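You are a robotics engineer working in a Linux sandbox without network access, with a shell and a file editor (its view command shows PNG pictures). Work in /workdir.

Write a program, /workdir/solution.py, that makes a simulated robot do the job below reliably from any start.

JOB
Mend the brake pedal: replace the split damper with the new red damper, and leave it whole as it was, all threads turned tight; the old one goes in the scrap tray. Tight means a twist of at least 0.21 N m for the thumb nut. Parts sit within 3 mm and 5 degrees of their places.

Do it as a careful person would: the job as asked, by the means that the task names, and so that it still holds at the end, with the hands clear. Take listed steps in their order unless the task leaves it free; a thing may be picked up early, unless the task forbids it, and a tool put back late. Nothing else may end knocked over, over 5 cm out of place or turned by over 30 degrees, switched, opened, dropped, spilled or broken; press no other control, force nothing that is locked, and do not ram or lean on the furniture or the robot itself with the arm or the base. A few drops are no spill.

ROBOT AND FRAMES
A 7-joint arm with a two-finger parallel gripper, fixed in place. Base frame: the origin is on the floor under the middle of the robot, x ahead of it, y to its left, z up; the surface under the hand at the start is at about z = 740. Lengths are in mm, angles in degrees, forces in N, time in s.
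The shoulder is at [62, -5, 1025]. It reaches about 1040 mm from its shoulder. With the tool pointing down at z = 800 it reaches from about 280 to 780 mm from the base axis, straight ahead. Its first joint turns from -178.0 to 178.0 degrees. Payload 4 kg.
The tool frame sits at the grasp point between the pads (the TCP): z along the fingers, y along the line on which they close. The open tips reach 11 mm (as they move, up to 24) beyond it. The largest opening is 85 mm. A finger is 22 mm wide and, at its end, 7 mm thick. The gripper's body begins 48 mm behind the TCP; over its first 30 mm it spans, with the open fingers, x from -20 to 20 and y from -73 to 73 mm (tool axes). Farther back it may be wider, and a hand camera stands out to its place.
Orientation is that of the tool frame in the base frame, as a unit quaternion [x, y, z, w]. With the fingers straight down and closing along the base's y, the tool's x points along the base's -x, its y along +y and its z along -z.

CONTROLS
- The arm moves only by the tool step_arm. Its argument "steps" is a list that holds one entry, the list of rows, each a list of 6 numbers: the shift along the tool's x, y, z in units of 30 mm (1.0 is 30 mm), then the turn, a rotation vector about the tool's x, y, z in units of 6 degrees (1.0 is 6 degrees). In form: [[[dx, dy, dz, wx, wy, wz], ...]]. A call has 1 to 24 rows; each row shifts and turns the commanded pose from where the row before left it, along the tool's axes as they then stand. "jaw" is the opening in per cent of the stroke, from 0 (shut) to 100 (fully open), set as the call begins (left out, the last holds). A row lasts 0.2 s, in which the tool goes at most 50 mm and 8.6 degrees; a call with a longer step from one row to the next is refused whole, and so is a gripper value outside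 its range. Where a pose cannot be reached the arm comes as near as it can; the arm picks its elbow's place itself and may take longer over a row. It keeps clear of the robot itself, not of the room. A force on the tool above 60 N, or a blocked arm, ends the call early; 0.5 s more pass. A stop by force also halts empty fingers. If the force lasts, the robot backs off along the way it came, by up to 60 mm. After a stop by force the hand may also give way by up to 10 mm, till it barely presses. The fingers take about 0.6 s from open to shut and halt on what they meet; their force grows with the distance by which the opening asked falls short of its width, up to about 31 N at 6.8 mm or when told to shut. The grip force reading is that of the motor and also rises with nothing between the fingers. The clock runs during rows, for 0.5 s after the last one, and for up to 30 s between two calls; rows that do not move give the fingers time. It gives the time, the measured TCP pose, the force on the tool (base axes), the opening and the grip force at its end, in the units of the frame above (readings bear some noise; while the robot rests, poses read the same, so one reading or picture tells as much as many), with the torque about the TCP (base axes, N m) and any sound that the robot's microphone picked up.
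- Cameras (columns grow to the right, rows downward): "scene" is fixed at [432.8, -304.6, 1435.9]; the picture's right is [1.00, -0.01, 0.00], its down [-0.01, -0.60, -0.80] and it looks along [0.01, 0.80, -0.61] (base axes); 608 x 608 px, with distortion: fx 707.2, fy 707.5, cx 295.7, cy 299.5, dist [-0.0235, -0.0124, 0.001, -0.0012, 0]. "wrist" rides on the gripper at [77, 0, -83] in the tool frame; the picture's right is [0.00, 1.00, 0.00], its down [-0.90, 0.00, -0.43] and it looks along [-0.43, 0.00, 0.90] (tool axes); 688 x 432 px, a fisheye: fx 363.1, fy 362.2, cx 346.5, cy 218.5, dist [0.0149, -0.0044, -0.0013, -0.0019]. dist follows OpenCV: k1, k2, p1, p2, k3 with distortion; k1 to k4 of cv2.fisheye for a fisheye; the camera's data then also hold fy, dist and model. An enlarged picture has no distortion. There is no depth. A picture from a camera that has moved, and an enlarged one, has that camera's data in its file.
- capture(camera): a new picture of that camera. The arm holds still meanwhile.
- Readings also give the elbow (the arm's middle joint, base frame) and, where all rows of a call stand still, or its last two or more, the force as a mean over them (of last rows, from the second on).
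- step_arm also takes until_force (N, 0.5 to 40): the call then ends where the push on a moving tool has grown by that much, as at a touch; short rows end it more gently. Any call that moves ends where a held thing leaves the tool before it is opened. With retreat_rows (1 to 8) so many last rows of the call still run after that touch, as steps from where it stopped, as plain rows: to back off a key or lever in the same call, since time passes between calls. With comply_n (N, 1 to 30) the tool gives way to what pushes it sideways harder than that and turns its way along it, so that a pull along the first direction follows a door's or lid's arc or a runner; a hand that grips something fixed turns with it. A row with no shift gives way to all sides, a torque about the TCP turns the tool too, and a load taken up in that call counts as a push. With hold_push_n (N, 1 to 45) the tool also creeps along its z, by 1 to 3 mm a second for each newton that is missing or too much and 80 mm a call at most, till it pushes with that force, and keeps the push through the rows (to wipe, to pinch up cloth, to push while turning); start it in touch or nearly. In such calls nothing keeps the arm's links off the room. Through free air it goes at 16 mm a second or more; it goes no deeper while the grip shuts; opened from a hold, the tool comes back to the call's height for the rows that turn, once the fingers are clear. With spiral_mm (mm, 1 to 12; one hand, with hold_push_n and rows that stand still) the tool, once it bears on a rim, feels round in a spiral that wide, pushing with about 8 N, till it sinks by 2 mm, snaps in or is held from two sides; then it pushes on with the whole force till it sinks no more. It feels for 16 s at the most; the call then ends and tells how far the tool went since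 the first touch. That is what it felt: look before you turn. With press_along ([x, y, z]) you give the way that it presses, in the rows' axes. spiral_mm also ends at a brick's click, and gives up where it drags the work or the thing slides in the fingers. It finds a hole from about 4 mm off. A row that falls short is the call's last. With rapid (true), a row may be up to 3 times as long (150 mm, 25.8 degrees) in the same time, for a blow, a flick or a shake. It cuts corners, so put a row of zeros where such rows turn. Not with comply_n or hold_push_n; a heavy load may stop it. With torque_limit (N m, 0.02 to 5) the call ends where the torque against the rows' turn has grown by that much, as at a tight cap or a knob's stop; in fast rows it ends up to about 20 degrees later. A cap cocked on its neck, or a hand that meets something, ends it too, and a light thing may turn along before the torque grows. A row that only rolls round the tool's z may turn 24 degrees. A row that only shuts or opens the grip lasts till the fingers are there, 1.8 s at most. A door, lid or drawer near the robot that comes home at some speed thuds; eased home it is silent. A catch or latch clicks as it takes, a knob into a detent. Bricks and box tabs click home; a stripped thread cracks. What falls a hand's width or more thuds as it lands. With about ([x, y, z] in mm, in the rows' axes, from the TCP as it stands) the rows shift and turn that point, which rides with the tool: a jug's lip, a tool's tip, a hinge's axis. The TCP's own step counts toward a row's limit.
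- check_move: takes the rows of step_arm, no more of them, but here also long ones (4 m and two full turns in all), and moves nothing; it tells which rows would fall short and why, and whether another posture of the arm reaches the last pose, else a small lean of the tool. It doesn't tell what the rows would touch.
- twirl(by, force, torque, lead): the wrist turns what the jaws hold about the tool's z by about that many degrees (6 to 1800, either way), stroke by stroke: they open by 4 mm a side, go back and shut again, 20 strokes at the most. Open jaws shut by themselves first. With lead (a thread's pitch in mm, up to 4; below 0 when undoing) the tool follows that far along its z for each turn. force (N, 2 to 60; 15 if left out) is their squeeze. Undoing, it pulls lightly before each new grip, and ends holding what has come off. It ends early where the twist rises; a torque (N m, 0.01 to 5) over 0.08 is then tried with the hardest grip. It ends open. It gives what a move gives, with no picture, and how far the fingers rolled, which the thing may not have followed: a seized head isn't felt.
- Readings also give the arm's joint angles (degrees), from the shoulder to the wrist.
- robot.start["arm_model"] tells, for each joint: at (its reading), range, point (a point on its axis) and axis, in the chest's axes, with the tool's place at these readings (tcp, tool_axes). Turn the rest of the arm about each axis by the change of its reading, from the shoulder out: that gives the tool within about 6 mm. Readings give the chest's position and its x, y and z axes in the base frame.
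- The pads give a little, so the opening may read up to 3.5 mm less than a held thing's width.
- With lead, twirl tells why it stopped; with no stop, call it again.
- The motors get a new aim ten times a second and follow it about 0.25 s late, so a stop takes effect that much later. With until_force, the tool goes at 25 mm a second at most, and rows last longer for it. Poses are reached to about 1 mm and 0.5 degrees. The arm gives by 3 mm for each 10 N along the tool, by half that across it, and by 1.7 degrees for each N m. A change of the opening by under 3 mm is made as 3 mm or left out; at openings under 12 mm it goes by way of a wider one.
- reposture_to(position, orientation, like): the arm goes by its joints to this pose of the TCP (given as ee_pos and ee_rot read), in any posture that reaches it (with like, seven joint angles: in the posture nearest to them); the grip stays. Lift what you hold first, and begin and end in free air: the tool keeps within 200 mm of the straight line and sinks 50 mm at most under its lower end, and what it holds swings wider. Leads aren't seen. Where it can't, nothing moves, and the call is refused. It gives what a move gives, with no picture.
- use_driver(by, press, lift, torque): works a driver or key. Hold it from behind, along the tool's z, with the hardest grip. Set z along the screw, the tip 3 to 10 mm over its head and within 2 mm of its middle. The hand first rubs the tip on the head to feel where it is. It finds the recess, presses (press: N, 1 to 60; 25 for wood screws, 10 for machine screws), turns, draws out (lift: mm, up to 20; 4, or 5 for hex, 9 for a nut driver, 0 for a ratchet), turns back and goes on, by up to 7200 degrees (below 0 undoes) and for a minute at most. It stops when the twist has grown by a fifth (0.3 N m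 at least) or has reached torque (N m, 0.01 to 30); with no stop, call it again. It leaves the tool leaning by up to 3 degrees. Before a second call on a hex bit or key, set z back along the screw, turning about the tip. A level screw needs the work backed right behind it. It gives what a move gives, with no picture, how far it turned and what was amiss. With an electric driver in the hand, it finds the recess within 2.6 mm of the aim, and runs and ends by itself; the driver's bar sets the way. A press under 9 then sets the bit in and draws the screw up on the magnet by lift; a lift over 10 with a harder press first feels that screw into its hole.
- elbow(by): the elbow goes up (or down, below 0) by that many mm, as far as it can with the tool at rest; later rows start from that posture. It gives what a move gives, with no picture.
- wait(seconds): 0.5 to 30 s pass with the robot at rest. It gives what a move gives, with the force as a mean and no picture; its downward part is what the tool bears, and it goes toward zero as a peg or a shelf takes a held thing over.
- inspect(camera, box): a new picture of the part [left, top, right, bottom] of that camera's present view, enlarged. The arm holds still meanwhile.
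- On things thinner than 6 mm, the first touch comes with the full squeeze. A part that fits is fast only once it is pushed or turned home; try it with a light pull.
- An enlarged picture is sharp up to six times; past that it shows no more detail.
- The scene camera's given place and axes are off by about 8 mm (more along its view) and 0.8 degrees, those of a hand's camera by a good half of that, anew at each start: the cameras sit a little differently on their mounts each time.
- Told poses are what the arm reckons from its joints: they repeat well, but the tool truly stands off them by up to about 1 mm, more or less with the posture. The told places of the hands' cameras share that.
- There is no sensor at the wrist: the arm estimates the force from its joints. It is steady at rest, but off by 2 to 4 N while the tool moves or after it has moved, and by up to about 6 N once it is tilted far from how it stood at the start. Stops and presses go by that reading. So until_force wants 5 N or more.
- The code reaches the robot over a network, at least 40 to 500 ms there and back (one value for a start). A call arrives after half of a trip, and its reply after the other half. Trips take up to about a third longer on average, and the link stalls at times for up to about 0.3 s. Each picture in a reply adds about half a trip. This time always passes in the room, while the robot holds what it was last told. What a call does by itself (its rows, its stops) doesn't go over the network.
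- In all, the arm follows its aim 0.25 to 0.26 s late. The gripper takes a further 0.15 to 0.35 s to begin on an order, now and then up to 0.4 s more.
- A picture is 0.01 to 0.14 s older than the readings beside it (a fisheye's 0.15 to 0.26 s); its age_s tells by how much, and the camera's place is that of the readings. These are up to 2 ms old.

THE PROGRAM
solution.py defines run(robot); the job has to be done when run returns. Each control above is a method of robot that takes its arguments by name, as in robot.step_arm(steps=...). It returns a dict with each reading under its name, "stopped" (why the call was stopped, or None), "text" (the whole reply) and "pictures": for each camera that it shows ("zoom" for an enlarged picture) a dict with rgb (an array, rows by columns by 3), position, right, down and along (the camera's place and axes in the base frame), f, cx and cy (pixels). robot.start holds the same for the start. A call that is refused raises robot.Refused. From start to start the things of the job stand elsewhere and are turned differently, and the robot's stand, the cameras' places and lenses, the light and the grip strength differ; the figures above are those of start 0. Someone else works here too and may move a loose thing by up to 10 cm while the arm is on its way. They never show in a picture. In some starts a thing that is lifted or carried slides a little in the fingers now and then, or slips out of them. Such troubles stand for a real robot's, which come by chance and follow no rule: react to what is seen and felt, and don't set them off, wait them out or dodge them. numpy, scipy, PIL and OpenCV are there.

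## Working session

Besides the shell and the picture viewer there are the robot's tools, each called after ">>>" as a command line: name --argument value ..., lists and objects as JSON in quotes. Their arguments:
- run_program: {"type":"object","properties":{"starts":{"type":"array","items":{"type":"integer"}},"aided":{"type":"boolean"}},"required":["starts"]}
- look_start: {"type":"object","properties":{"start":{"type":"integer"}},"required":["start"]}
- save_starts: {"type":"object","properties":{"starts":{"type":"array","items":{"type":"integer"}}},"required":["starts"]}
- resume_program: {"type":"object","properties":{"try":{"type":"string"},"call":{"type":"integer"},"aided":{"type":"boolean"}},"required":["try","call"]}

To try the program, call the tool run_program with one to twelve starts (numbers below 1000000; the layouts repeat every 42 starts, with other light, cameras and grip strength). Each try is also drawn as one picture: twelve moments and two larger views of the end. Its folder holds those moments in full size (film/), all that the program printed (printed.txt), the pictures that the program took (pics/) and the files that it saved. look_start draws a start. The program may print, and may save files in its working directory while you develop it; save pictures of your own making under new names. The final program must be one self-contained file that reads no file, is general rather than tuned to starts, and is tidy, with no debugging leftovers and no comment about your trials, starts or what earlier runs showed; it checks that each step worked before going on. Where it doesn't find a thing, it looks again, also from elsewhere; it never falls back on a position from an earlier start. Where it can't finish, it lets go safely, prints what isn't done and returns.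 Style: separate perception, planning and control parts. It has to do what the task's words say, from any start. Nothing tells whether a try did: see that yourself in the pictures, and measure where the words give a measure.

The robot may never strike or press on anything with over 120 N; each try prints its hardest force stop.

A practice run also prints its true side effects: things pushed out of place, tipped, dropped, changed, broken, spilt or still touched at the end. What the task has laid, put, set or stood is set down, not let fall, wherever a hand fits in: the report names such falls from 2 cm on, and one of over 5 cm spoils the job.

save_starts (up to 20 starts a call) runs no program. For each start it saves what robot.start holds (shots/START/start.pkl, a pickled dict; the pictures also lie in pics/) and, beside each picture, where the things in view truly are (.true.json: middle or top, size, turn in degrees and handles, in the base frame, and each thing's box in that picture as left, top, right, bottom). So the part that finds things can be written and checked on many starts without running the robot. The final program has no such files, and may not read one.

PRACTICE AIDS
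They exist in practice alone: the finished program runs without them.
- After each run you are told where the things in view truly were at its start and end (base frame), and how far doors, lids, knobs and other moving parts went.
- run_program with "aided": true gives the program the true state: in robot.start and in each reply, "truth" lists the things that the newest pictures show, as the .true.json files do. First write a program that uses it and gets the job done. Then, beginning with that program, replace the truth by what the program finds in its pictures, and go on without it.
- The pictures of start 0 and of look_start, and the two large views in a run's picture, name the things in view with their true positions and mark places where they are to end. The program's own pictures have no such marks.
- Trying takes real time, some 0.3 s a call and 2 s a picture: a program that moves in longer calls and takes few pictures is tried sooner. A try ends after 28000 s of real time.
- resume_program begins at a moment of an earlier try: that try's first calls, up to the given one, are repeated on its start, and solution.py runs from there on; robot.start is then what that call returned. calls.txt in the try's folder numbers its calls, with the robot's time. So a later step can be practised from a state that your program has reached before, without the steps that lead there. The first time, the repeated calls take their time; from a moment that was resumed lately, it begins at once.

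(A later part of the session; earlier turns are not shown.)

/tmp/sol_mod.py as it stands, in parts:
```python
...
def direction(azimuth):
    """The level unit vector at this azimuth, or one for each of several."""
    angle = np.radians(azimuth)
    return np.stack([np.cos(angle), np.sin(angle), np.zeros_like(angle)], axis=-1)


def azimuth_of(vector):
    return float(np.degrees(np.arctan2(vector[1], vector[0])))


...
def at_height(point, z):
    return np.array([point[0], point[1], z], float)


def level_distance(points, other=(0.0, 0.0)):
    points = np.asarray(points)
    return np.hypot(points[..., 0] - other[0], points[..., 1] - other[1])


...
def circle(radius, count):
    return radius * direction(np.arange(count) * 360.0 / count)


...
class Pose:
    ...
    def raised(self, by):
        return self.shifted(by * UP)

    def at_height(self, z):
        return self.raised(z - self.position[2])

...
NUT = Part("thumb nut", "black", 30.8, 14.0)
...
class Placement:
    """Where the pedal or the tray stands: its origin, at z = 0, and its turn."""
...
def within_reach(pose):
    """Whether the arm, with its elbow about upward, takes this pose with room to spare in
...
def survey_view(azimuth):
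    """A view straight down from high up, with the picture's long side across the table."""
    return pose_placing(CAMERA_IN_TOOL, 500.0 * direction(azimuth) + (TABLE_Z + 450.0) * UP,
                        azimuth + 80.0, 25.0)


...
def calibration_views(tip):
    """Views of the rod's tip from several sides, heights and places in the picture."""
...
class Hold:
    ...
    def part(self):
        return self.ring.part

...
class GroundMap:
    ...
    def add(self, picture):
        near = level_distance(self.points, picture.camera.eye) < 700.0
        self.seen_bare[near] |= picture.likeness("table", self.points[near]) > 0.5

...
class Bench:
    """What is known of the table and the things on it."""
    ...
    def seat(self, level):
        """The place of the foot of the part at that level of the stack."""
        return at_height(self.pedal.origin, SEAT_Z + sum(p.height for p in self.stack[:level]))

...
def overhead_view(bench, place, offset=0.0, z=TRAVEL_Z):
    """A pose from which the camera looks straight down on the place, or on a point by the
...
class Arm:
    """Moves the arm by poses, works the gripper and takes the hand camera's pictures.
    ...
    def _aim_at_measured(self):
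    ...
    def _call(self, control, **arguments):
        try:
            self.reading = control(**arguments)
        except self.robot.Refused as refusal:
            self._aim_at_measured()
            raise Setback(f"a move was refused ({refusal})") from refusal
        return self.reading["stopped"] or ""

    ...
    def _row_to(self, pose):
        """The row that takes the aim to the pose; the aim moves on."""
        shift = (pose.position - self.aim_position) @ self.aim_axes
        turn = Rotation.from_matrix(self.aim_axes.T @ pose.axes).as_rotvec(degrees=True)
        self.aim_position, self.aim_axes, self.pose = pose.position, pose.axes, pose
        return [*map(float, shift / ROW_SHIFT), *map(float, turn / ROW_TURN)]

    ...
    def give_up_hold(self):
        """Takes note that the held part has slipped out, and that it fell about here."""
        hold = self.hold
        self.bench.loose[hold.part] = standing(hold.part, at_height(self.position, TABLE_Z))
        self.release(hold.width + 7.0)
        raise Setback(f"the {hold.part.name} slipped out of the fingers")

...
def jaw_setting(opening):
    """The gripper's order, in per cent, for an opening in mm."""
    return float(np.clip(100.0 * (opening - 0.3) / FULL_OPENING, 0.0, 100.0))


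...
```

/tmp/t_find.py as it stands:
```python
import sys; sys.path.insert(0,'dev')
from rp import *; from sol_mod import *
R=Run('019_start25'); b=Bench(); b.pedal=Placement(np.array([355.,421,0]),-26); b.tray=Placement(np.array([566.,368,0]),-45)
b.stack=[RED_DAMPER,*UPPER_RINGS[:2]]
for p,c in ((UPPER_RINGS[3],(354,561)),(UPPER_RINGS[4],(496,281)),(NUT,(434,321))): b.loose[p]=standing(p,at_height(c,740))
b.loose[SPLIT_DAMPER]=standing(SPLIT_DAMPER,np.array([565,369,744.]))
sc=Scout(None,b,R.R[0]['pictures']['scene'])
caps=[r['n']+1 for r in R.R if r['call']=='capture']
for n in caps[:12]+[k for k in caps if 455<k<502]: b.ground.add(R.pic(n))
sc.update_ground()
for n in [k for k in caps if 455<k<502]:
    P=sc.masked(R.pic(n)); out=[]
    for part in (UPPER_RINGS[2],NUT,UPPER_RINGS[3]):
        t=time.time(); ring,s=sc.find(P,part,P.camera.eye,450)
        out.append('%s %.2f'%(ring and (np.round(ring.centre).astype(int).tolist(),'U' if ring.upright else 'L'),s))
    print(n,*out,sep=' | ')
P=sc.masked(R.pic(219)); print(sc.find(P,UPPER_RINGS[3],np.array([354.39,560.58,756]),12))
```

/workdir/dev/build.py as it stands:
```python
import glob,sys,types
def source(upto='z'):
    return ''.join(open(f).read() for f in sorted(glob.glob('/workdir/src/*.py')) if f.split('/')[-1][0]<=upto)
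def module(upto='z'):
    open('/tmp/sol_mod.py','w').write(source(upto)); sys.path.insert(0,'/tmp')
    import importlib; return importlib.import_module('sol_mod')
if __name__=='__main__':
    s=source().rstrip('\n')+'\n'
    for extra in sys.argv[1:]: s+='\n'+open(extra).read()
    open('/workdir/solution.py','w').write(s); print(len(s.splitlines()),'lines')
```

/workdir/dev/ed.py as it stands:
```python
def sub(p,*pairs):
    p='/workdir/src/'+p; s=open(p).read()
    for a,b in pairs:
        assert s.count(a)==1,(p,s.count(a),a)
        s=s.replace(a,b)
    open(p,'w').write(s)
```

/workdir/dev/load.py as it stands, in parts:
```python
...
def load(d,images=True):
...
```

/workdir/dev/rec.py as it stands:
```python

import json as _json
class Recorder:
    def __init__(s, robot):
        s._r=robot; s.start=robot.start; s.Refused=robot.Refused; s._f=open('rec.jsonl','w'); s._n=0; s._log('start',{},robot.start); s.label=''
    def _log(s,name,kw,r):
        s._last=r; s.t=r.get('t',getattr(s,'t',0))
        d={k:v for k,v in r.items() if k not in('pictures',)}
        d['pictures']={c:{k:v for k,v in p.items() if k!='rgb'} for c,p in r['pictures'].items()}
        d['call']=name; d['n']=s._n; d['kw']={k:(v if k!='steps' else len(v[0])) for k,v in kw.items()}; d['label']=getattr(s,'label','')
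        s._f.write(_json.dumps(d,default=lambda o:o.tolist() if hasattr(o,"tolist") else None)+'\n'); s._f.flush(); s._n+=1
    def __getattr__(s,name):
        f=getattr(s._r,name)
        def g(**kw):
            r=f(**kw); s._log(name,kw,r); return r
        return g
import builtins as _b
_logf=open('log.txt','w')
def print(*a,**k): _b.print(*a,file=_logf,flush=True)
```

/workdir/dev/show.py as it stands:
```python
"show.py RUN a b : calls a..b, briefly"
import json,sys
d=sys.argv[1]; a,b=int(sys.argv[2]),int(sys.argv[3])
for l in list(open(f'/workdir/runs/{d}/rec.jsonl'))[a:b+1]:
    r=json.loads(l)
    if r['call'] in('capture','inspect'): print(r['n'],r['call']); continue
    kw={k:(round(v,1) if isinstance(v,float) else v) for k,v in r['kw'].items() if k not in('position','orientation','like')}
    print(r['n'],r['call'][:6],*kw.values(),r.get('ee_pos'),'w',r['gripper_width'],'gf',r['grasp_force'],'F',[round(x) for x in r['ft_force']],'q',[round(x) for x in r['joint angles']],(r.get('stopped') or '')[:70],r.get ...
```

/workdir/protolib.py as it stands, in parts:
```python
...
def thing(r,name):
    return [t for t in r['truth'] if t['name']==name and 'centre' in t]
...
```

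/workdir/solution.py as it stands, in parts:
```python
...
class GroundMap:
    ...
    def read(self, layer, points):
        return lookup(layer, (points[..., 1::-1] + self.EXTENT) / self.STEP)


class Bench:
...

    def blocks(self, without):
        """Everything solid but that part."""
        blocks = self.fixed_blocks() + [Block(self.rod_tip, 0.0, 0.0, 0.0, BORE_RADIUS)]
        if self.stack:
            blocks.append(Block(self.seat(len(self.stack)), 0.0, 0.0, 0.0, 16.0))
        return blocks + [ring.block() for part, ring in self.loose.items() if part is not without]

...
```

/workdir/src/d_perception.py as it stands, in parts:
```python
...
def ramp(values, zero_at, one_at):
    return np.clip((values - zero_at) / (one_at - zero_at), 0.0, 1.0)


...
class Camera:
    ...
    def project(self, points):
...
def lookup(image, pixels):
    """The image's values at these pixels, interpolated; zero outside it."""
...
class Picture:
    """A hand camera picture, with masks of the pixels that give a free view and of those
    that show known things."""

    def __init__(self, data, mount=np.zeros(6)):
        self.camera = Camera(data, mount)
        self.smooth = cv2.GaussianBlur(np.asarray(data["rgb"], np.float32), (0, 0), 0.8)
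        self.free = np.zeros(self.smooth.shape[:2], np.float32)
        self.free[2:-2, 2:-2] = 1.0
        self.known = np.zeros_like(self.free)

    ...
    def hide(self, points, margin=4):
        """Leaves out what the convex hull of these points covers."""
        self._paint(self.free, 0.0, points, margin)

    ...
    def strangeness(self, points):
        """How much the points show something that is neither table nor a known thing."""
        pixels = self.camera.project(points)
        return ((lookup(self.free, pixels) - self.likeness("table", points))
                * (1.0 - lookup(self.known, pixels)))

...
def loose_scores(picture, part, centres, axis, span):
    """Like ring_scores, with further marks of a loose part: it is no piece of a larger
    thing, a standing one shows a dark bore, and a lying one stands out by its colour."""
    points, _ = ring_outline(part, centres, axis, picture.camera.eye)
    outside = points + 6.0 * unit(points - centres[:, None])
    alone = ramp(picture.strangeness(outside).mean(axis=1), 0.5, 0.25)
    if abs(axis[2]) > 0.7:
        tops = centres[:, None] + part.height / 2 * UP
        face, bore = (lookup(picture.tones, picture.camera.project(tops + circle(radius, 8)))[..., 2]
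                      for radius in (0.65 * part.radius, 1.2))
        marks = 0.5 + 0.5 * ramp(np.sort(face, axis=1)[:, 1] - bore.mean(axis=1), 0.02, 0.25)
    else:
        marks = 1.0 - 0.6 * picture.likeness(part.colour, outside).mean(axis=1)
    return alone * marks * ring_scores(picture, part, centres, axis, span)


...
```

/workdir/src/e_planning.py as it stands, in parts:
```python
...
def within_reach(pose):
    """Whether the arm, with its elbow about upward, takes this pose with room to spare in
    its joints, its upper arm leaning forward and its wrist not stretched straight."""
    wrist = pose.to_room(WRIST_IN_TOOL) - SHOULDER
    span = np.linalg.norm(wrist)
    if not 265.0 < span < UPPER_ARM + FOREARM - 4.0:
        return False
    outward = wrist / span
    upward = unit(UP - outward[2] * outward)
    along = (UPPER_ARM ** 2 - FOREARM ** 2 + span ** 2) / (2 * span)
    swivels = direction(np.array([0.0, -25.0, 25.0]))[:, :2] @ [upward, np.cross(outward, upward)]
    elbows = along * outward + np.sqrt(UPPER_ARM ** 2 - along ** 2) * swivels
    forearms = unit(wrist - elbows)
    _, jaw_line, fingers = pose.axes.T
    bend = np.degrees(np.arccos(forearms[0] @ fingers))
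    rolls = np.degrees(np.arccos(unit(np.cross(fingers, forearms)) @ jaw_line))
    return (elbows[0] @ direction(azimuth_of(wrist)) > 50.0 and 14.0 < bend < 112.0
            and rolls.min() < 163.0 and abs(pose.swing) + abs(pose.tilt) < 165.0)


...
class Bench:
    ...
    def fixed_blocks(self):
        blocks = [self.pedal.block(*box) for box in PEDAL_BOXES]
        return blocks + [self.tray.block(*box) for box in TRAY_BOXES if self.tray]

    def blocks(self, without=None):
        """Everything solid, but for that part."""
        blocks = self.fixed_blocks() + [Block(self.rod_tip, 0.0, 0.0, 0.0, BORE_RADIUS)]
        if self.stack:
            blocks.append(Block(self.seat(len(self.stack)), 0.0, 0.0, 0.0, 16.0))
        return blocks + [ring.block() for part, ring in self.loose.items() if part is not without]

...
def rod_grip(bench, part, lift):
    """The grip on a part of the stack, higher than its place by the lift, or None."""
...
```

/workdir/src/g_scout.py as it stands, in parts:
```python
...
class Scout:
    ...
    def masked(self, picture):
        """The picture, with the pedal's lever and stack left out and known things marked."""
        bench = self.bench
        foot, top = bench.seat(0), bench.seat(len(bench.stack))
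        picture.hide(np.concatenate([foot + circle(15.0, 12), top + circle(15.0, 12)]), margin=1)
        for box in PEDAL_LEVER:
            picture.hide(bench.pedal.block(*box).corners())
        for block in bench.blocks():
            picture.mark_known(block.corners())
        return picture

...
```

View /workdir/view/a.png

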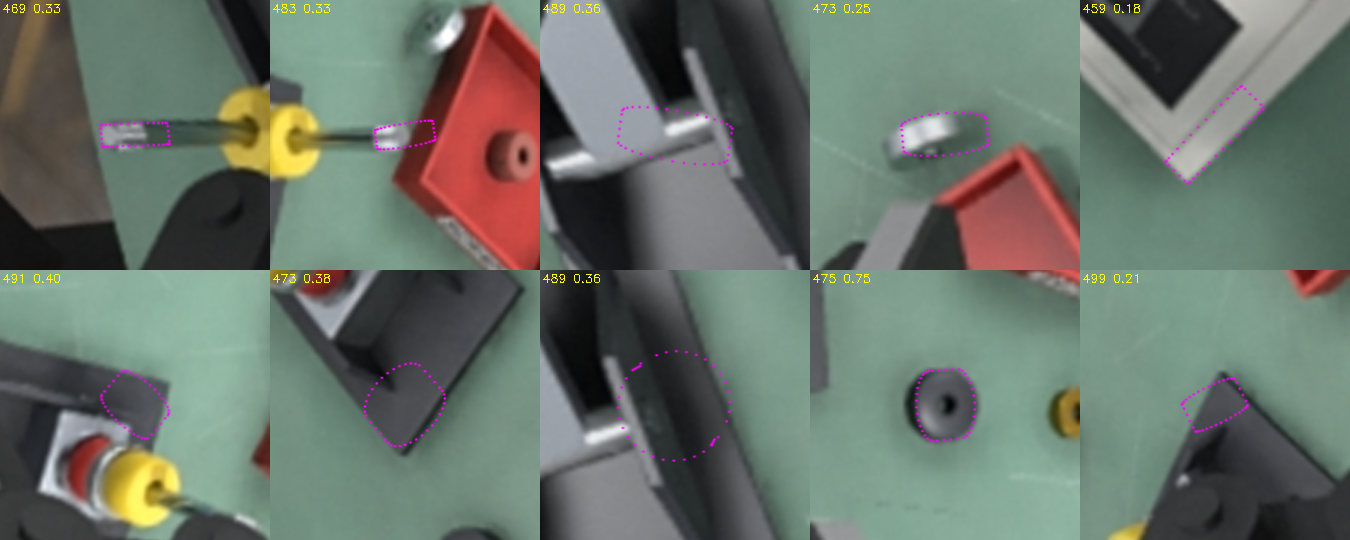

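```bash
cd /workdir && python - <<'EOF'
import sys; sys.path.insert(0,'dev')
from ed import sub
sub('d_perception.py',('''    alone = ramp(picture.strangeness(outside).mean(axis=1), 0.5, 0.25)
''','''    alone = ramp(picture.strangeness(outside).mean(axis=1), 0.5, 0.25)
    if part.colour in ("black", "silver"):      # the pedal's own edges mimic these
        alone *= 1.0 - 0.35 * lookup(picture.known, picture.camera.project(points)).mean(axis=1)
'''))
sub('g_scout.py',('''        """The picture, with the pedal's lever and stack left out and known things marked."""
        bench = self.bench
        foot, top = bench.seat(0), bench.seat(len(bench.stack))
        picture.hide(np.concatenate([foot + circle(15.0, 12), top + circle(15.0, 12)]), margin=1)
''','''        """The picture, with the lever, rod and stack left out and known things marked."""
        bench = self.bench
        for top, radius in ((bench.seat(len(bench.stack)), 15.0), (bench.rod_tip, 6.0)):
            picture.hide(np.concatenate([end + circle(radius, 12) for end in (bench.seat(0), top)]),
                         margin=1)
'''))
EOF
cat > dev/drop.py <<'EOF'
# ---- development only: lets carried parts fall now and then, to exercise the recovery
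_follow0=Arm._follow; _D={'rng':None,'done':set()}
def _follow(self,path,**o):
    if _D['rng'] is None: _D['rng']=np.random.default_rng(int(abs(self.robot.start['ee_pos'][0])*10)+DROP_SEED)
    h=self.hold
    if h and len(path)>4 and len(path)<=24 and 'until_force' not in o and h.part not in _D['done'] and len(_D['done'])<DROP_MAX and _D['rng'].random()<DROP_P:
        _D['done'].add(h.part); k=int(_D['rng'].integers(1,len(path)-2))
        self._call(self.robot.step_arm,steps=[[self._row_to(p) for p in path[:k]]])
        self._call(self.robot.step_arm,steps=[[self._row_to(p) for p in path[k:k+3]]],jaw=jaw_setting(h.width+10))
        print('INJECTED DROP',h.part.name,self.position)
        self._aim_at_measured(); self.give_up_hold()
    return _follow0(self,path,**o)
Arm._follow=_follow
DROP_SEED,DROP_MAX,DROP_P=0,4,0.07
EOF
cat > /tmp/t_views.py <<'EOF'
import sys; sys.path.insert(0,'dev')
from rp import *; from sol_mod import *
for az in (-80,-40,0,40,80,120,146): v=survey_view(az); print(az,v.position,v.swing,within_reach(v),within_reach(v.raised(50)))
for r in (368,450,550,650,718):
    for az in (-30,10,60,100):
        tip=at_height(r*direction(az),901); print(r,az,len(calibration_views(tip)),end='; ')
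b=Bench()
print()
for r in (290,330,400,500,600,700,760):
    print(r,[[int(overhead_view(b,at_height(r*direction(az),750),o,z).swing) for o,z in ((20,950),(100,950),(150,1050),(50,1010))] for az in (0,50,100)])
EOF
python /tmp/t_views.py; python /tmp/t_find.py | cut -c1-75
```

```text
-80 [  52.12 -492.4  1082.23] 83.9583445654236 True True
-40 [ 356.43 -343.7  1082.23] 83.9583445654236 True True
0 [ 493.97  -34.18 1082.23] 83.9583445654236 True True
40 [ 400.38  291.34 1082.23] 83.95834456542366 True True
80 [ 119.44  480.53 1082.23] 83.9583445654236 True True
120 [-217.38  444.88 1082.23] 83.95834456542366 True True
146 [-390.41  304.56 1082.23] 83.95834456542366 True True
368 -30 2; 368 10 2; 368 60 5; 368 100 6; 450 -30 6; 450 10 6; 450 60 7; 450 100 7; 550 -30 7; 550 10 7; 550 60 7; 550 100 7; 650 -30 7; 650 10 7; 650 60 7; 650 100 7; 718 -30 7; 718 10 7; 718 60 7; 718 100 4; 
290 [[99, 114, 122, 105], [99, 114, 122, 105], [99, 114, 122, 105]]
330 [[99, 112, 119, 104], [99, 112, 119, 104], [99, 112, 119, 104]]
400 [[89, 101, 107, 94], [89, 101, 107, 94], [89, 101, 107, 94]]
500 [[71, 80, 86, 74], [71, 80, 86, 74], [71, 80, 86, 74]]
600 [[67, 74, 79, 69], [67, 74, 79, 69], [67, 74, 79, 69]]
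700 [[66, 73, 77, 69], [66, 73, 77, 69], [66, 73, 77, 69]]
760 [[66, 72, 76, 68], [66, 72, 76, 68], [66, 72, 76, 68]]
456 | ([629, 13, 744], 'U') 0.00 | ([573, -26, 747], 'U') 0.00 | None 0.00
459 | ([675, 597, 756], 'L') 0.18 | ([280, 441, 764], 'L') 0.20 | ([353, 56
461 | ([518, 449, 756], 'L') 0.40 | ([433, 324, 747], 'U') 0.47 | ([353, 56
463 | ([369, 876, 756], 'L') 0.17 | ([199, 548, 755], 'L') 0.08 | None 0.00
465 | ([517, 447, 756], 'L') 0.42 | ([433, 324, 747], 'U') 0.47 | ([353, 56
467 | ([367, 859, 744], 'U') 0.04 | ([208, 543, 764], 'L') 0.14 | None 0.00
469 | ([639, 616, 756], 'L') 0.12 | ([301, 426, 764], 'L') 0.24 | ([353, 56
471 | ([482, 751, 744], 'U') 0.02 | ([1004, 534, 755], 'L') 0.07 | ([532, 8
473 | ([527, 451, 756], 'L') 0.25 | ([397, 377, 764], 'L') 0.25 | ([354, 56
475 | ([517, 447, 756], 'L') 0.32 | ([430, 325, 755], 'L') 0.49 | ([353, 56
477 | ([521, 447, 756], 'L') 0.20 | ([436, 321, 755], 'L') 0.45 | None 0.00
479 | ([518, 448, 756], 'L') 0.42 | ([433, 325, 747], 'U') 0.43 | ([353, 56
481 | ([370, 876, 756], 'L') 0.12 | ([206, 544, 764], 'L') 0.11 | None 0.00
483 | ([535, 446, 756], 'L') 0.23 | ([424, 327, 755], 'L') 0.37 | ([352, 56
485 | ([368, 875, 756], 'L') 0.07 | ([253, 511, 764], 'L') 0.22 | None 0.00
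487 | None 0.00 | ([15, 487, 755], 'L') 0.01 | None 0.00
489 | ([368, 873, 756], 'L') 0.13 | ([247, 510, 756], 'U') 0.23 | ([349, 55
491 | ([516, 447, 756], 'L') 0.25 | ([392, 439, 764], 'L') 0.26 | ([352, 56
493 | ([517, 447, 756], 'L') 0.38 | ([430, 325, 755], 'L') 0.49 | ([353, 56
495 | ([517, 446, 756], 'L') 0.44 | ([434, 324, 747], 'U') 0.47 | ([353, 56
497 | ([518, 446, 756], 'L') 0.43 | ([254, 514, 764], 'L') 0.24 | ([353, 56
499 | ([518, 447, 756], 'L') 0.23 | ([417, 425, 764], 'L') 0.13 | None 0.00
501 | ([638, 23, 744], 'U') 0.00 | ([569, -28, 755], 'L') 0.01 | None 0.00
(Ring(part=Part(name='coil spring', colour='blue', diameter=27.5, height=32
```

```bash
cd /workdir && python - <<'EOF'
import sys; sys.path.insert(0,'dev')
from ed import sub
sub('g_scout.py',('for block in bench.blocks():','for block in bench.fixed_blocks():'))
sub('e_planning.py',('''    def blocks(self, without=None):
        """Everything solid, but for that part."""''','''    def blocks(self, without):
        """Everything solid but that part."""'''),('> 50.0 and 14.0','> 0.0 and 14.0'))
sub('d_perception.py',('that show known things."""','that show the pedal or the tray."""'),('''neither table nor a known thing."""''','''neither table, pedal nor tray."""'''))
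sub('g_scout.py',('left out and known things marked."""','left out, pedal and tray marked."""'))
EOF
cat > dev/layouts.py <<'EOF'
import json,glob,numpy as np
def layout(s):
    T=[]
    for fn in glob.glob(f'/workdir/shots/{s}/**/*.true.json',recursive=True):
        j=json.load(open(fn)); T+= j if isinstance(j,list) else j.get('things',[])
    return {t['name']:t for t in T}
EOF
cat > /tmp/t_views.py <<'EOF'
import sys; sys.path.insert(0,'dev')
from rp import *; from sol_mod import *; from layouts import layout
for s in range(42):
    L=layout(s); tip=at_height(L['thumb nut']['centre'],901); n=len(calibration_views(tip))
    b=Bench(); b.pedal=Placement(at_height(tip,0),L['brake pedal']['yaw']); g=rod_grip(b,NUT,0)
    print('%d:r%d,a%d,n%d%s'%(s,level_distance(tip),azimuth_of(tip),n,'' if g else ' NOGRIP'),end='  ')
EOF
python /tmp/t_views.py
```

```text
0:r678,a49,n7  1:r639,a65,n7  2:r448,a14,n7  3:r706,a72,n7  4:r500,a42,n7  5:r447,a62,n7  6:r637,a61,n7  7:r576,a62,n7  8:r523,a1,n7  9:r628,a51,n7  10:r713,a48,n7  11:r595,a40,n7  12:r682,a51,n7  13:r717,a56,n7  14:r614,a58,n7  15:r368,a1,n5  16:r587,a66,n7  17:r439,a28,n7  18:r679,a57,n7  19:r617,a73,n7  20:r509,a43,n7  21:r601,a63,n7  22:r697,a62,n7  23:r511,a53,n7  24:r679,a69,n7  25:r550,a49,n7  26:r512,a73,n7  27:r600,a53,n7  28:r653,a67,n7  29:r574,a51,n7  30:r651,a75,n7  31:r546,a19,n7  32:r700,a55,n7  33:r660,a61,n7  34:r640,a59,n7  35:r688,a62,n7  36:r598,a48,n7  37:r699,a32,n7  38:r409,a15,n7  39:r601,a58,n7  40:r678,a68,n7  41:r641,a42,n7  
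```

```bash
cd /workdir && python dev/build.py dev/rec.py dev/wrap.py && python -c "import ast;ast.parse(open('solution.py').read())"
```

```text
1868 lines
```

>>> run_program --starts '[13,15,3,11,31,38,30,37]' --aided true

```text
start 13: the program ran to its end; ended at 1091 s after 369 calls; force stops 0; side effects: none; picture: runs/024_start13/film.png
truly, at the start (base frame, mm): brake pedal middle [302.0, 638.0, 820.0], turned -23.0 degrees; red damper middle [410.0, 275.0, 750.0], turned -47.0 degrees; spacer middle [401.0, 595.0, 810.0], turned -23.0 degrees; yellow damper middle [401.0, 595.0, 825.0], turned -23.0 degrees; spacer middle [401.0, 595.0, 839.0], turned -23.0 degrees; coil spring middle [401.0, 595.0, 860.0], turned -23.0 degrees; brass collar middle [401.0, 595.0, 882.0], turned -23.0 degrees; thumb nut middle [401.0, 595.0, 895.0], turned -23.0 degrees; split damper middle [401.0, 595.0, 796.0], turned -23.0 degrees; scrap tray top [310.0, 330.0, 744.0], turned 156.0 degrees
truly, at the end (base frame, mm): brake pedal middle [302.0, 638.0, 820.0], turned -23.0 degrees; red damper middle [402.0, 596.0, 796.0], turned -27.0 degrees; spacer middle [401.0, 596.0, 810.0], turned -22.0 degrees; yellow damper middle [401.0, 596.0, 825.0], turned -23.0 degrees; spacer middle [401.0, 596.0, 839.0], turned -23.0 degrees; coil spring middle [402.0, 596.0, 860.0], turned -23.0 degrees; brass collar middle [402.0, 595.0, 882.0], turned -23.0 degrees; thumb nut middle [401.0, 595.0, 895.0], turned -41.0 degrees; split damper middle [309.0, 331.0, 754.0], turned -170.0 degrees; scrap tray top [310.0, 330.0, 744.0], turned 156.0 degrees; scrap tray middle [310.0, 330.0, 752.0], turned 156.0 degrees
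The brake pedal is mended.

start 15: the program ran to its end; ended at 1230 s after 435 calls; force stops 0; side effects: none; picture: runs/024_start15/film.png
truly, at the start (base frame, mm): brake pedal middle [365.0, 115.0, 820.0], turned -88.0 degrees; red damper middle [387.0, -92.0, 750.0], turned -93.0 degrees; spacer middle [368.0, 7.0, 810.0], turned -88.0 degrees; yellow damper middle [368.0, 7.0, 825.0], turned -88.0 degrees; spacer middle [368.0, 7.0, 839.0], turned -88.0 degrees; coil spring middle [368.0, 7.0, 860.0], turned -88.0 degrees; brass collar middle [368.0, 7.0, 882.0], turned -88.0 degrees; thumb nut middle [368.0, 7.0, 895.0], turned -88.0 degrees; split damper middle [368.0, 7.0, 796.0], turned -88.0 degrees; scrap tray top [520.0, 88.0, 744.0], turned 92.0 degrees; scrap tray middle [520.0, 88.0, 752.0], turned 92.0 degrees; leaflet middle [766.0, 122.0, 873.0], turned -88.0 degrees
truly, at the end (base frame, mm): brake pedal middle [365.0, 115.0, 820.0], turned -88.0 degrees; red damper middle [369.0, 7.0, 796.0], turned -72.0 degrees; spacer middle [368.0, 7.0, 810.0], turned 1.0 degrees; yellow damper middle [369.0, 7.0, 825.0], turned -88.0 degrees; spacer middle [369.0, 7.0, 839.0], turned -88.0 degrees; coil spring middle [369.0, 7.0, 860.0], turned -87.0 degrees; brass collar middle [368.0, 7.0, 882.0], turned -88.0 degrees; thumb nut middle [368.0, 7.0, 895.0], turned -106.0 degrees; split damper middle [520.0, 89.0, 754.0], turned -91.0 degrees; scrap tray top [520.0, 88.0, 744.0], turned 92.0 degrees; scrap tray middle [520.0, 88.0, 752.0], turned 92.0 degrees
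Trying again: the red damper did not go down the rod.
Trying again: the fingers did not close on the lower spacer.
Trying again: the lower spacer slipped out of the fingers.
The brake pedal is mended.

start 3: the program ran to its end; ended at 1086 s after 388 calls; force stops 0; side effects: none; picture: runs/024_start3/film.png
truly, at the start (base frame, mm): brake pedal middle [114.0, 702.0, 820.0], turned -16.0 degrees; red damper middle [337.0, 365.0, 750.0], turned -32.0 degrees; spacer middle [218.0, 672.0, 810.0], turned -16.0 degrees; yellow damper middle [218.0, 672.0, 825.0], turned -16.0 degrees; spacer middle [218.0, 672.0, 839.0], turned -16.0 degrees; coil spring middle [218.0, 672.0, 860.0], turned -16.0 degrees; brass collar middle [218.0, 672.0, 882.0], turned -16.0 degrees; thumb nut middle [218.0, 672.0, 895.0], turned -16.0 degrees; split damper middle [218.0, 672.0, 796.0], turned -16.0 degrees; scrap tray top [402.0, 305.0, 744.0], turned -115.0 degrees
truly, at the end (base frame, mm): brake pedal middle [114.0, 702.0, 820.0], turned -16.0 degrees; red damper middle [218.0, 672.0, 796.0], turned 127.0 degrees; spacer middle [218.0, 673.0, 810.0], turned -9.0 degrees; yellow damper middle [218.0, 672.0, 825.0], turned -14.0 degrees; spacer middle [218.0, 672.0, 839.0], turned -10.0 degrees; coil spring middle [218.0, 672.0, 860.0], turned -16.0 degrees; brass collar middle [218.0, 672.0, 882.0], turned -14.0 degrees; thumb nut middle [218.0, 672.0, 895.0], turned -23.0 degrees; split damper middle [401.0, 307.0, 754.0], turned 178.0 degrees; scrap tray top [402.0, 305.0, 744.0], turned -115.0 degrees; scrap tray middle [402.0, 305.0, 752.0], turned -115.0 degrees
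The brake pedal is mended.

start 11: the program ran to its end; ended at 1246 s after 496 calls; force stops 0; side effects: none; picture: runs/024_start11/film.png
truly, at the start (base frame, mm): brake pedal middle [385.0, 467.0, 820.0], turned -50.0 degrees; red damper middle [525.0, 261.0, 750.0], turned -38.0 degrees; spacer middle [455.0, 384.0, 810.0], turned -50.0 degrees; yellow damper middle [455.0, 384.0, 825.0], turned -50.0 degrees; spacer middle [455.0, 384.0, 839.0], turned -50.0 degrees; coil spring middle [455.0, 384.0, 860.0], turned -50.0 degrees; brass collar middle [455.0, 384.0, 882.0], turned -50.0 degrees; thumb nut middle [455.0, 384.0, 895.0], turned -50.0 degrees; split damper middle [455.0, 384.0, 796.0], turned -50.0 degrees; scrap tray top [614.0, 316.0, 744.0], turned 74.0 degrees; scrap tray middle [614.0, 316.0, 752.0], turned 74.0 degrees
truly, at the end (base frame, mm): brake pedal middle [385.0, 467.0, 820.0], turned -50.0 degrees; red damper middle [455.0, 383.0, 796.0], turned -57.0 degrees; spacer middle [455.0, 384.0, 810.0], turned -48.0 degrees; yellow damper middle [455.0, 384.0, 825.0], turned -49.0 degrees; spacer middle [454.0, 384.0, 839.0], turned -51.0 degrees; coil spring middle [454.0, 384.0, 860.0], turned 124.0 degrees; brass collar middle [454.0, 384.0, 882.0], turned -49.0 degrees; thumb nut middle [455.0, 384.0, 895.0], turned -54.0 degrees; split damper middle [617.0, 316.0, 754.0], turned -63.0 degrees; scrap tray top [619.0, 315.0, 744.0], turned 76.0 degrees; scrap tray middle [619.0, 315.0, 752.0], turned 76.0 degrees
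Trying again: the split damper slipped out of the fingers.
Trying again: the fingers did not close on the red damper.
Trying again: the upper spacer slipped out of the fingers.
Trying again: the coil spring slipped out of the fingers.
Trying again: the coil spring has to be stood in the open first.
Trying again: the coil spring slipped out of the fingers.
Trying again: the coil spring has to be stood in the open first.
The brake pedal is mended.

start 31: the program ran to its end; ended at 1025 s after 380 calls; force stops 0; side effects: none; picture: runs/024_start31/film.png
truly, at the start (base frame, mm): brake pedal middle [508.0, 292.0, 820.0], turned -86.0 degrees; red damper middle [521.0, 33.0, 750.0], turned -83.0 degrees; spacer middle [515.0, 184.0, 810.0], turned -86.0 degrees; yellow damper middle [515.0, 184.0, 825.0], turned -86.0 degrees; spacer middle [515.0, 184.0, 839.0], turned -86.0 degrees; coil spring middle [515.0, 184.0, 860.0], turned -86.0 degrees; brass collar middle [515.0, 184.0, 882.0], turned -86.0 degrees; thumb nut middle [515.0, 184.0, 895.0], turned -86.0 degrees; split damper middle [515.0, 184.0, 796.0], turned -86.0 degrees; scrap tray top [570.0, -29.0, 744.0], turned 16.0 degrees; scrap tray middle [570.0, -29.0, 752.0], turned 16.0 degrees; leaflet middle [793.0, 126.0, 873.0], turned -87.0 degrees
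truly, at the end (base frame, mm): brake pedal middle [507.0, 291.0, 820.0], turned -86.0 degrees; red damper middle [515.0, 183.0, 796.0], turned 79.0 degrees; spacer middle [515.0, 184.0, 810.0], turned -92.0 degrees; yellow damper middle [515.0, 184.0, 825.0], turned -87.0 degrees; spacer middle [515.0, 184.0, 839.0], turned -91.0 degrees; coil spring middle [514.0, 183.0, 860.0], turned -87.0 degrees; brass collar middle [514.0, 184.0, 882.0], turned -87.0 degrees; thumb nut middle [515.0, 183.0, 895.0], turned -146.0 degrees; split damper middle [570.0, -28.0, 754.0], turned -93.0 degrees; scrap tray top [570.0, -29.0, 744.0], turned 16.0 degrees; scrap tray middle [570.0, -29.0, 752.0], turned 16.0 degrees; leaflet middle [793.0, 126.0, 873.0], turned -87.0 degrees
Trying again: the fingers did not close on the thumb nut.
The brake pedal is mended.

start 38: the program ran to its end; ended at 654 s after 257 calls; force stops 0; side effects: none; picture: runs/024_start38/film.png
truly, at the start (base frame, mm): brake pedal middle [470.0, 188.0, 820.0], turned -135.0 degrees; red damper middle [269.0, -101.0, 750.0], turned -97.0 degrees; spacer middle [394.0, 111.0, 810.0], turned -135.0 degrees; yellow damper middle [394.0, 111.0, 825.0], turned -135.0 degrees; spacer middle [394.0, 111.0, 839.0], turned -135.0 degrees; coil spring middle [394.0, 111.0, 860.0], turned -135.0 degrees; brass collar middle [394.0, 111.0, 882.0], turned -135.0 degrees; thumb nut middle [394.0, 111.0, 895.0], turned -135.0 degrees; split damper middle [394.0, 111.0, 796.0], turned -135.0 degrees; scrap tray top [440.0, -66.0, 744.0], turned -130.0 degrees
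truly, at the end (base frame, mm): brake pedal middle [470.0, 188.0, 820.0], turned -135.0 degrees; red damper middle [524.0, -29.0, 753.0], turned 3.0 degrees; spacer middle [414.0, 352.0, 744.0], turned -130.0 degrees; yellow damper middle [614.0, 92.0, 750.0], turned -162.0 degrees; spacer middle [374.0, 291.0, 744.0], turned -124.0 degrees; coil spring middle [548.0, 36.0, 756.0], turned 177.0 degrees; brass collar middle [554.0, 131.0, 746.0], turned -157.0 degrees; thumb nut middle [494.0, 71.0, 747.0], turned -163.0 degrees; split damper middle [439.0, -65.0, 754.0], turned 180.0 degrees; scrap tray top [440.0, -66.0, 744.0], turned -130.0 degrees; scrap tray middle [440.0, -66.0, 752.0], turned -130.0 degrees; leaflet middle [801.0, -13.0, 873.0], turned -94.0 degrees
Trying again: the red damper did not go down the rod.
Trying again: the red damper slipped out of the fingers.
Trying again: there is no way to the red damper.
Trying again: there is no way to the red damper.
Trying again: there is no way to the red damper.
Trying again: there is no way to the red damper.
Trying again: there is no way to the red damper.
Stopping: a step failed 7 times.
Not done: the red damper is not on the rod; the lower spacer is not on the rod; the yellow damper is not on the rod; the upper spacer is not on the rod; the coil spring is not on the rod; the brass collar is not on the rod; the thumb nut is not on the rod; the thumb nut has not been tightened.

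start 30: the program ran to its end; ended at 14 s after 14 calls; force stops 0; side effects: none; picture: runs/024_start30/film.png
truly, at the start (base frame, mm): brake pedal middle [82.0, 697.0, 820.0], turned -38.0 degrees; red damper middle [292.0, 292.0, 750.0], turned -41.0 degrees; spacer middle [167.0, 630.0, 810.0], turned -38.0 degrees; yellow damper middle [167.0, 630.0, 825.0], turned -38.0 degrees; spacer middle [167.0, 630.0, 839.0], turned -38.0 degrees; coil spring middle [167.0, 630.0, 860.0], turned -38.0 degrees; brass collar middle [167.0, 630.0, 882.0], turned -38.0 degrees; thumb nut middle [167.0, 630.0, 895.0], turned -38.0 degrees; split damper middle [167.0, 630.0, 796.0], turned -38.0 degrees; scrap tray top [339.0, 525.0, 744.0], turned -130.0 degrees
truly, at the end (base frame, mm): brake pedal middle [82.0, 697.0, 820.0], turned -38.0 degrees; red damper middle [292.0, 292.0, 750.0], turned -41.0 degrees; spacer middle [167.0, 630.0, 810.0], turned -38.0 degrees; yellow damper middle [167.0, 630.0, 825.0], turned -38.0 degrees; spacer middle [167.0, 630.0, 839.0], turned -38.0 degrees; coil spring middle [167.0, 630.0, 860.0], turned -38.0 degrees; brass collar middle [167.0, 630.0, 882.0], turned -38.0 degrees; thumb nut middle [167.0, 630.0, 895.0], turned -38.0 degrees; split damper middle [167.0, 630.0, 796.0], turned -38.0 degrees; scrap tray top [339.0, 525.0, 744.0], turned -130.0 degrees
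Trying again: a move was refused (it found no way there; nothing moved).
Trying again: a move was refused (it found no way there; nothing moved).
Trying again: a move was refused (it found no way there; nothing moved).
Trying again: a move was refused (it found no way there; nothing moved).
Trying again: a move was refused (it found no way there; nothing moved).
Trying again: a move was refused (it found no way there; nothing moved).
Trying again: a move was refused (it found no way there; nothing moved).
Stopping: a step failed 7 times.
Not done: the split damper is not in the scrap tray; the red damper is not on the rod; the thumb nut has not been tightened.

start 37: the program ran to its end; ended at 1101 s after 380 calls; force stops 0; side effects: none; picture: runs/024_start37/film.png
truly, at the start (base frame, mm): brake pedal middle [630.0, 480.0, 820.0], turned -114.0 degrees; red damper middle [522.0, 157.0, 750.0], turned -88.0 degrees; spacer middle [587.0, 381.0, 810.0], turned -114.0 degrees; yellow damper middle [587.0, 381.0, 825.0], turned -114.0 degrees; spacer middle [587.0, 381.0, 839.0], turned -114.0 degrees; coil spring middle [587.0, 381.0, 860.0], turned -114.0 degrees; brass collar middle [587.0, 381.0, 882.0], turned -114.0 degrees; thumb nut middle [587.0, 381.0, 895.0], turned -114.0 degrees; split damper middle [587.0, 381.0, 796.0], turned -114.0 degrees; scrap tray top [666.0, 67.0, 744.0], turned -106.0 degrees; scrap tray middle [666.0, 67.0, 752.0], turned -106.0 degrees
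truly, at the end (base frame, mm): brake pedal middle [631.0, 480.0, 820.0], turned -113.0 degrees; red damper middle [588.0, 381.0, 796.0], turned -106.0 degrees; spacer middle [588.0, 380.0, 810.0], turned -117.0 degrees; yellow damper middle [588.0, 381.0, 825.0], turned -118.0 degrees; spacer middle [588.0, 381.0, 839.0], turned -117.0 degrees; coil spring middle [588.0, 381.0, 860.0], turned -114.0 degrees; brass collar middle [588.0, 380.0, 882.0], turned -116.0 degrees; thumb nut middle [588.0, 380.0, 895.0], turned -136.0 degrees; split damper middle [667.0, 70.0, 754.0], turned -143.0 degrees; scrap tray top [666.0, 67.0, 744.0], turned -106.0 degrees; scrap tray middle [666.0, 67.0, 752.0], turned -106.0 degrees
Trying again: the red damper slipped out of the fingers.
The brake pedal is mended.
```

```bash
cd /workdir
cat > dev/lg.sh <<'EOF'
#!/bin/bash
# lg.sh RUN from to : log lines by call number
awk -v a=$2 -v b=$3 '{n=$1+0; if(n>0)c=n} c>=a&&c<=b' /workdir/runs/$1/log.txt | grep -v "travel\|parking_pose\|is_bare\|, 130.00 ->" | sed 's/| pos/|/; s/ q \[.*//' | cut -c1-150
EOF
chmod +x dev/lg.sh
cat > dev/tr.py <<'EOF'
"tr.py RUN name a b: truth of a thing"
import json,sys
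last=None
for l in open(f'/workdir/runs/{sys.argv[1]}/rec.jsonl'):
    r=json.loads(l)
    if int(sys.argv[3])<=r['n']<=int(sys.argv[4]) and r['call']=='capture':
        T=[(t['centre'],t.get('tilt'),t['yaw']) for t in r.get('truth',[]) if t['name']==sys.argv[2] and 'centre' in t]
        if T!=last: print(r['n'],str(T).replace('.0',''),end=' ; ')
        last=T
print()
EOF
n=$(grep -m1 "> fit red" runs/024_start38/log.txt | grep -o '^[0-9]*'); dev/lg.sh 024_start38 $n $((n+38)); python dev/tr.py 024_start38 "red damper" $n $((n+50))
n=$(grep -m1 "> fit red" runs/024_start15/log.txt | grep -o '^[0-9]*'); dev/lg.sh 024_start15 $((n+4)) $((n+26)); python dev/tr.py 024_start15 "red damper" $n $((n+50)); python dev/show.py 024_start30 0 3
```

```text
171     refind_ring split damper[439.2, -64.6, 754.0], 4.63 -> (split damper[439.2, -62.9, 754.0], 0.59) 
171     refind_ring split damper[439.2, -64.6, 757.8] LYING 75, 4.63 -> (split damper[438.2, -63.2, 757.8] LYING 77, 0.39) 
171    find split damper, [439.25, -64.59, 754.0], 12.00 -> (split damper[439.2, -62.9, 754.0], 0.59) 
171     refind_ring split damper[439.2, -64.6, 754.0], 4.63 -> (split damper[439.2, -62.9, 754.0], 0.59) 
171     refind_ring split damper[439.2, -64.6, 757.8] LYING 75, 4.63 -> (split damper[438.2, -63.2, 757.8] LYING 77, 0.39) 
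171> fit red damper t=507
171 > pick_up red damper t=507
171  > locate red damper t=507
173     refind_ring red damper[268.7, -100.1, 750.0], 4.63 -> (red damper[268.3, -100.5, 750.0], 0.78) 
173     refind_ring red damper[268.7, -100.1, 753.8] LYING 90, 4.63 -> (red damper[268.4, -100.4, 753.8] LYING 87, 0.61) 
173    find red damper, [268.71, -100.14, 750.0], 12.00 -> (red damper[268.3, -100.5, 750.0], 0.78) 
173     refind_ring red damper[268.7, -100.1, 750.0], 4.63 -> (red damper[268.3, -100.5, 750.0], 0.78) 
173     refind_ring red damper[268.7, -100.1, 753.8] LYING 90, 4.63 -> (red damper[268.4, -100.4, 753.8] LYING 87, 0.61) 
173   plan_grip  -> Grip(P[265.7, -109.8, 767.8] sw96 t40 o50) 
176   refind_ring red damper[268.3, -100.5, 750.0], 6.00 -> (red damper[268.3, -100.7, 750.0], 0.78) 
176   plan_grip  -> Grip(P[265.7, -110.1, 767.8] sw96 t40 o50) 
178   feel_to 767.77, 7.00, 5.00 -> False | [266.0, -110.3, 768.2] w 49.2 gf 0.0 F [-1, -2, 0]
180   grip  -> True | [265.7, -110.4, 768.4] w 26.8 gf 5.1 F [1, -1, 0]
181 > thread  t=523
181  > sight_rod  t=523
184    find_rod_tip  -> [393.93, 111.16, 901.0] 
184     refind_ring red damper[401.0, 73.0, 932.5], 6.00 -> (red damper[400.6, 73.9, 932.5], 0.38) 
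184    find_held  -> (red damper[400.6, 73.9, 932.5], 0.83) 
184   check_hold  -> True 
187   feel_to 918.77, 7.00, 1.50 -> True | [396.5, 100.2, 927.3] w 26.8 gf 4.7 F [0, 0, 1]
188   feel_to 950.00, 9.00, 5.00 -> False | [396.6, 99.8, 950.6] w 26.8 gf 5.0 F [-1, 0, 0]
Trying again: the red damper did not go down the rod.
189> park  t=534
191 > set_down P[609.3, -18.5, 767.8] sw65 t40 t=537
194    feel_to 763.77, 6.00, 1.50 -> True | [609.7, -18.6, 768.3] w 26.8 gf 5.0 F [0, -2, 0]
194   lower_to 767.77 -> 0.53 | [609.7, -18.6, 768.3] w 26.8 gf 5.0 F [0, -2, 0]
197  > locate red damper t=549
199     refind_ring red damper[613.9, -8.8, 750.0], 4.63 -> (red damper[613.9, -7.8, 750.0], 0.78) 
199     refind_ring red damper[613.9, -8.8, 753.8] LYING 59, 4.63 -> (red damper[613.9, -7.9, 753.8] LYING 60, 0.58) 
199    find red damper, [613.93, -8.84, 750.0], 12.00 -> (red damper[613.9, -7.8, 750.0], 0.78) 
199     refind_ring red damper[613.9, -8.8, 750.0], 4.63 -> (red damper[613.9, -7.8, 750.0], 0.78) 
199     refind_ring red damper[613.9, -8.8, 753.8] LYING 59, 4.63 -> (red damper[613.9, -7.9, 753.8] LYING 60, 0.58) 
199> fit red damper t=550
199 > pick_up red damper t=550
199  > locate red damper t=550
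201     refind_ring red damper[613.9, -7.8, 750.0], 4.63 -> (red damper[613.9, -8.2, 750.0], 0.78) 
201     refind_ring red damper[613.9, -7.8, 753.8] LYING 75, 4.63 -> (red damper[614.1, -8.3, 753.8] LYING 74, 0.59) 
201    find red damper, [613.86, -7.81, 750.0], 12.00 -> (red damper[613.9, -8.2, 750.0], 0.78) 
201     refind_ring red damper[613.9, -7.8, 750.0], 4.63 -> (red damper[613.9, -8.2, 750.0], 0.78) 
201     refind_ring red damper[613.9, -7.8, 753.8] LYING 75, 4.63 -> (red damper[614.1, -8.3, 753.8] LYING 74, 0.59) 
201   plan_grip  -> Grip(P[609.6, -17.0, 767.8] sw65 t40 o50) 
204   refind_ring red damper[613.9, -8.2, 750.0], 6.00 -> (red damper[613.8, -8.2, 750.0], 0.77) 
204   plan_grip  -> Grip(P[609.5, -17.0, 767.8] sw65 t40 o50) 
206   feel_to 767.77, 7.00, 5.00 -> False | [609.6, -16.6, 767.7] w 49.6 gf 0.1 F [0, -2, -1]
208   grip  -> True | [609.5, -16.8, 767.9] w 26.8 gf 9.8 F [0, -2, -1]
Trying again: the red damper slipped out of the fingers.
172 [([269, -101, 750], 0, -97)] ; 182 [([401, 74, 932], 0, -72)] ; 190 [([573, -94, 933], 0, -108)] ; 198 [([614, -9, 750], 0, -108)] ; 213 [([524, -29, 753], 90, 3)] ; 
174   refind_ring red damper[387.1, -91.7, 750.0], 6.00 -> (red damper[386.5, -91.5, 750.0], 0.79) 
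174   plan_grip  -> Grip(P[383.7, -100.9, 767.8] sw88 t40 o50) 
176   feel_to 767.77, 7.00, 5.00 -> False | [383.7, -100.9, 768.5] w 49.2 gf 0.0 F [-2, 2, 0]
178   grip  -> True | [383.8, -101.0, 768.4] w 27.2 gf 5.1 F [-2, 2, 0]
179 > thread  t=579
179  > sight_rod  t=579
182    find_rod_tip  -> [368.7, 6.16, 901.0] 
182     refind_ring red damper[370.4, -33.2, 931.9], 6.00 -> (red damper[371.6, -33.4, 931.9], 0.33) 
182    find_held  -> (red damper[371.6, -33.4, 931.9], 0.74) 
182   check_hold  -> True 
185   feel_to 918.77, 7.00, 1.50 -> True | [369.6, -3.0, 927.2] w 27.2 gf 4.8 F [-3, 3, 1]
186   feel_to 950.00, 9.00, 5.00 -> False | [369.6, -3.3, 950.4] w 27.2 gf 5.2 F [-2, 1, 0]
Trying again: the red damper did not go down the rod.
186> park  t=590
188 > set_down P[604.3, -42.2, 767.8] sw65 t40 t=593
191    feel_to 763.77, 6.00, 1.50 -> True | [604.8, -42.2, 767.6] w 27.2 gf 4.7 F [-1, 2, 1]
191   lower_to 767.77 -> -0.17 | [604.8, -42.2, 767.6] w 27.2 gf 4.7 F [-1, 2, 1]
194  > locate red damper t=607
170 [([387, -92, 750], 0, -93)] ; 180 [([371, -33, 931], 0, -73)] ; 187 [([564, -118, 932], 1, -105)] ; 195 [([610, -34, 750], 0, -105)] ; 207 [([370, -33, 932], 0, -74)] ; 212 [([369, 6, 901], 4, -74)] ; 219 [([369, 7, 796], 0, -72)] ; 
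0 start [-186.1, 327.5, 1122.2] w 85.2 gf 0.1 F [0, 0, 0] q [154, 14, 37, 78, -8, 90, 62]  
1 step_a 3 99.6 [-186.8, 327.1, 1132.4] w 85.2 gf 0.1 F [0, 1, 0] q [170, 19, 63, 77, -17, 94, 71]  
2 step_a 3 99.6 [-186.8, 327.2, 1132.3] w 85.2 gf 0.0 F [0, 0, 0] q [170, 19, 63, 77, -17, 94, 71]  
3 step_a 3 99.6 [-186.8, 327.2, 1132.3] w 85.2 gf 0.1 F [0, 1, 0] q [170, 19, 63, 77, -17, 94, 71]  
```

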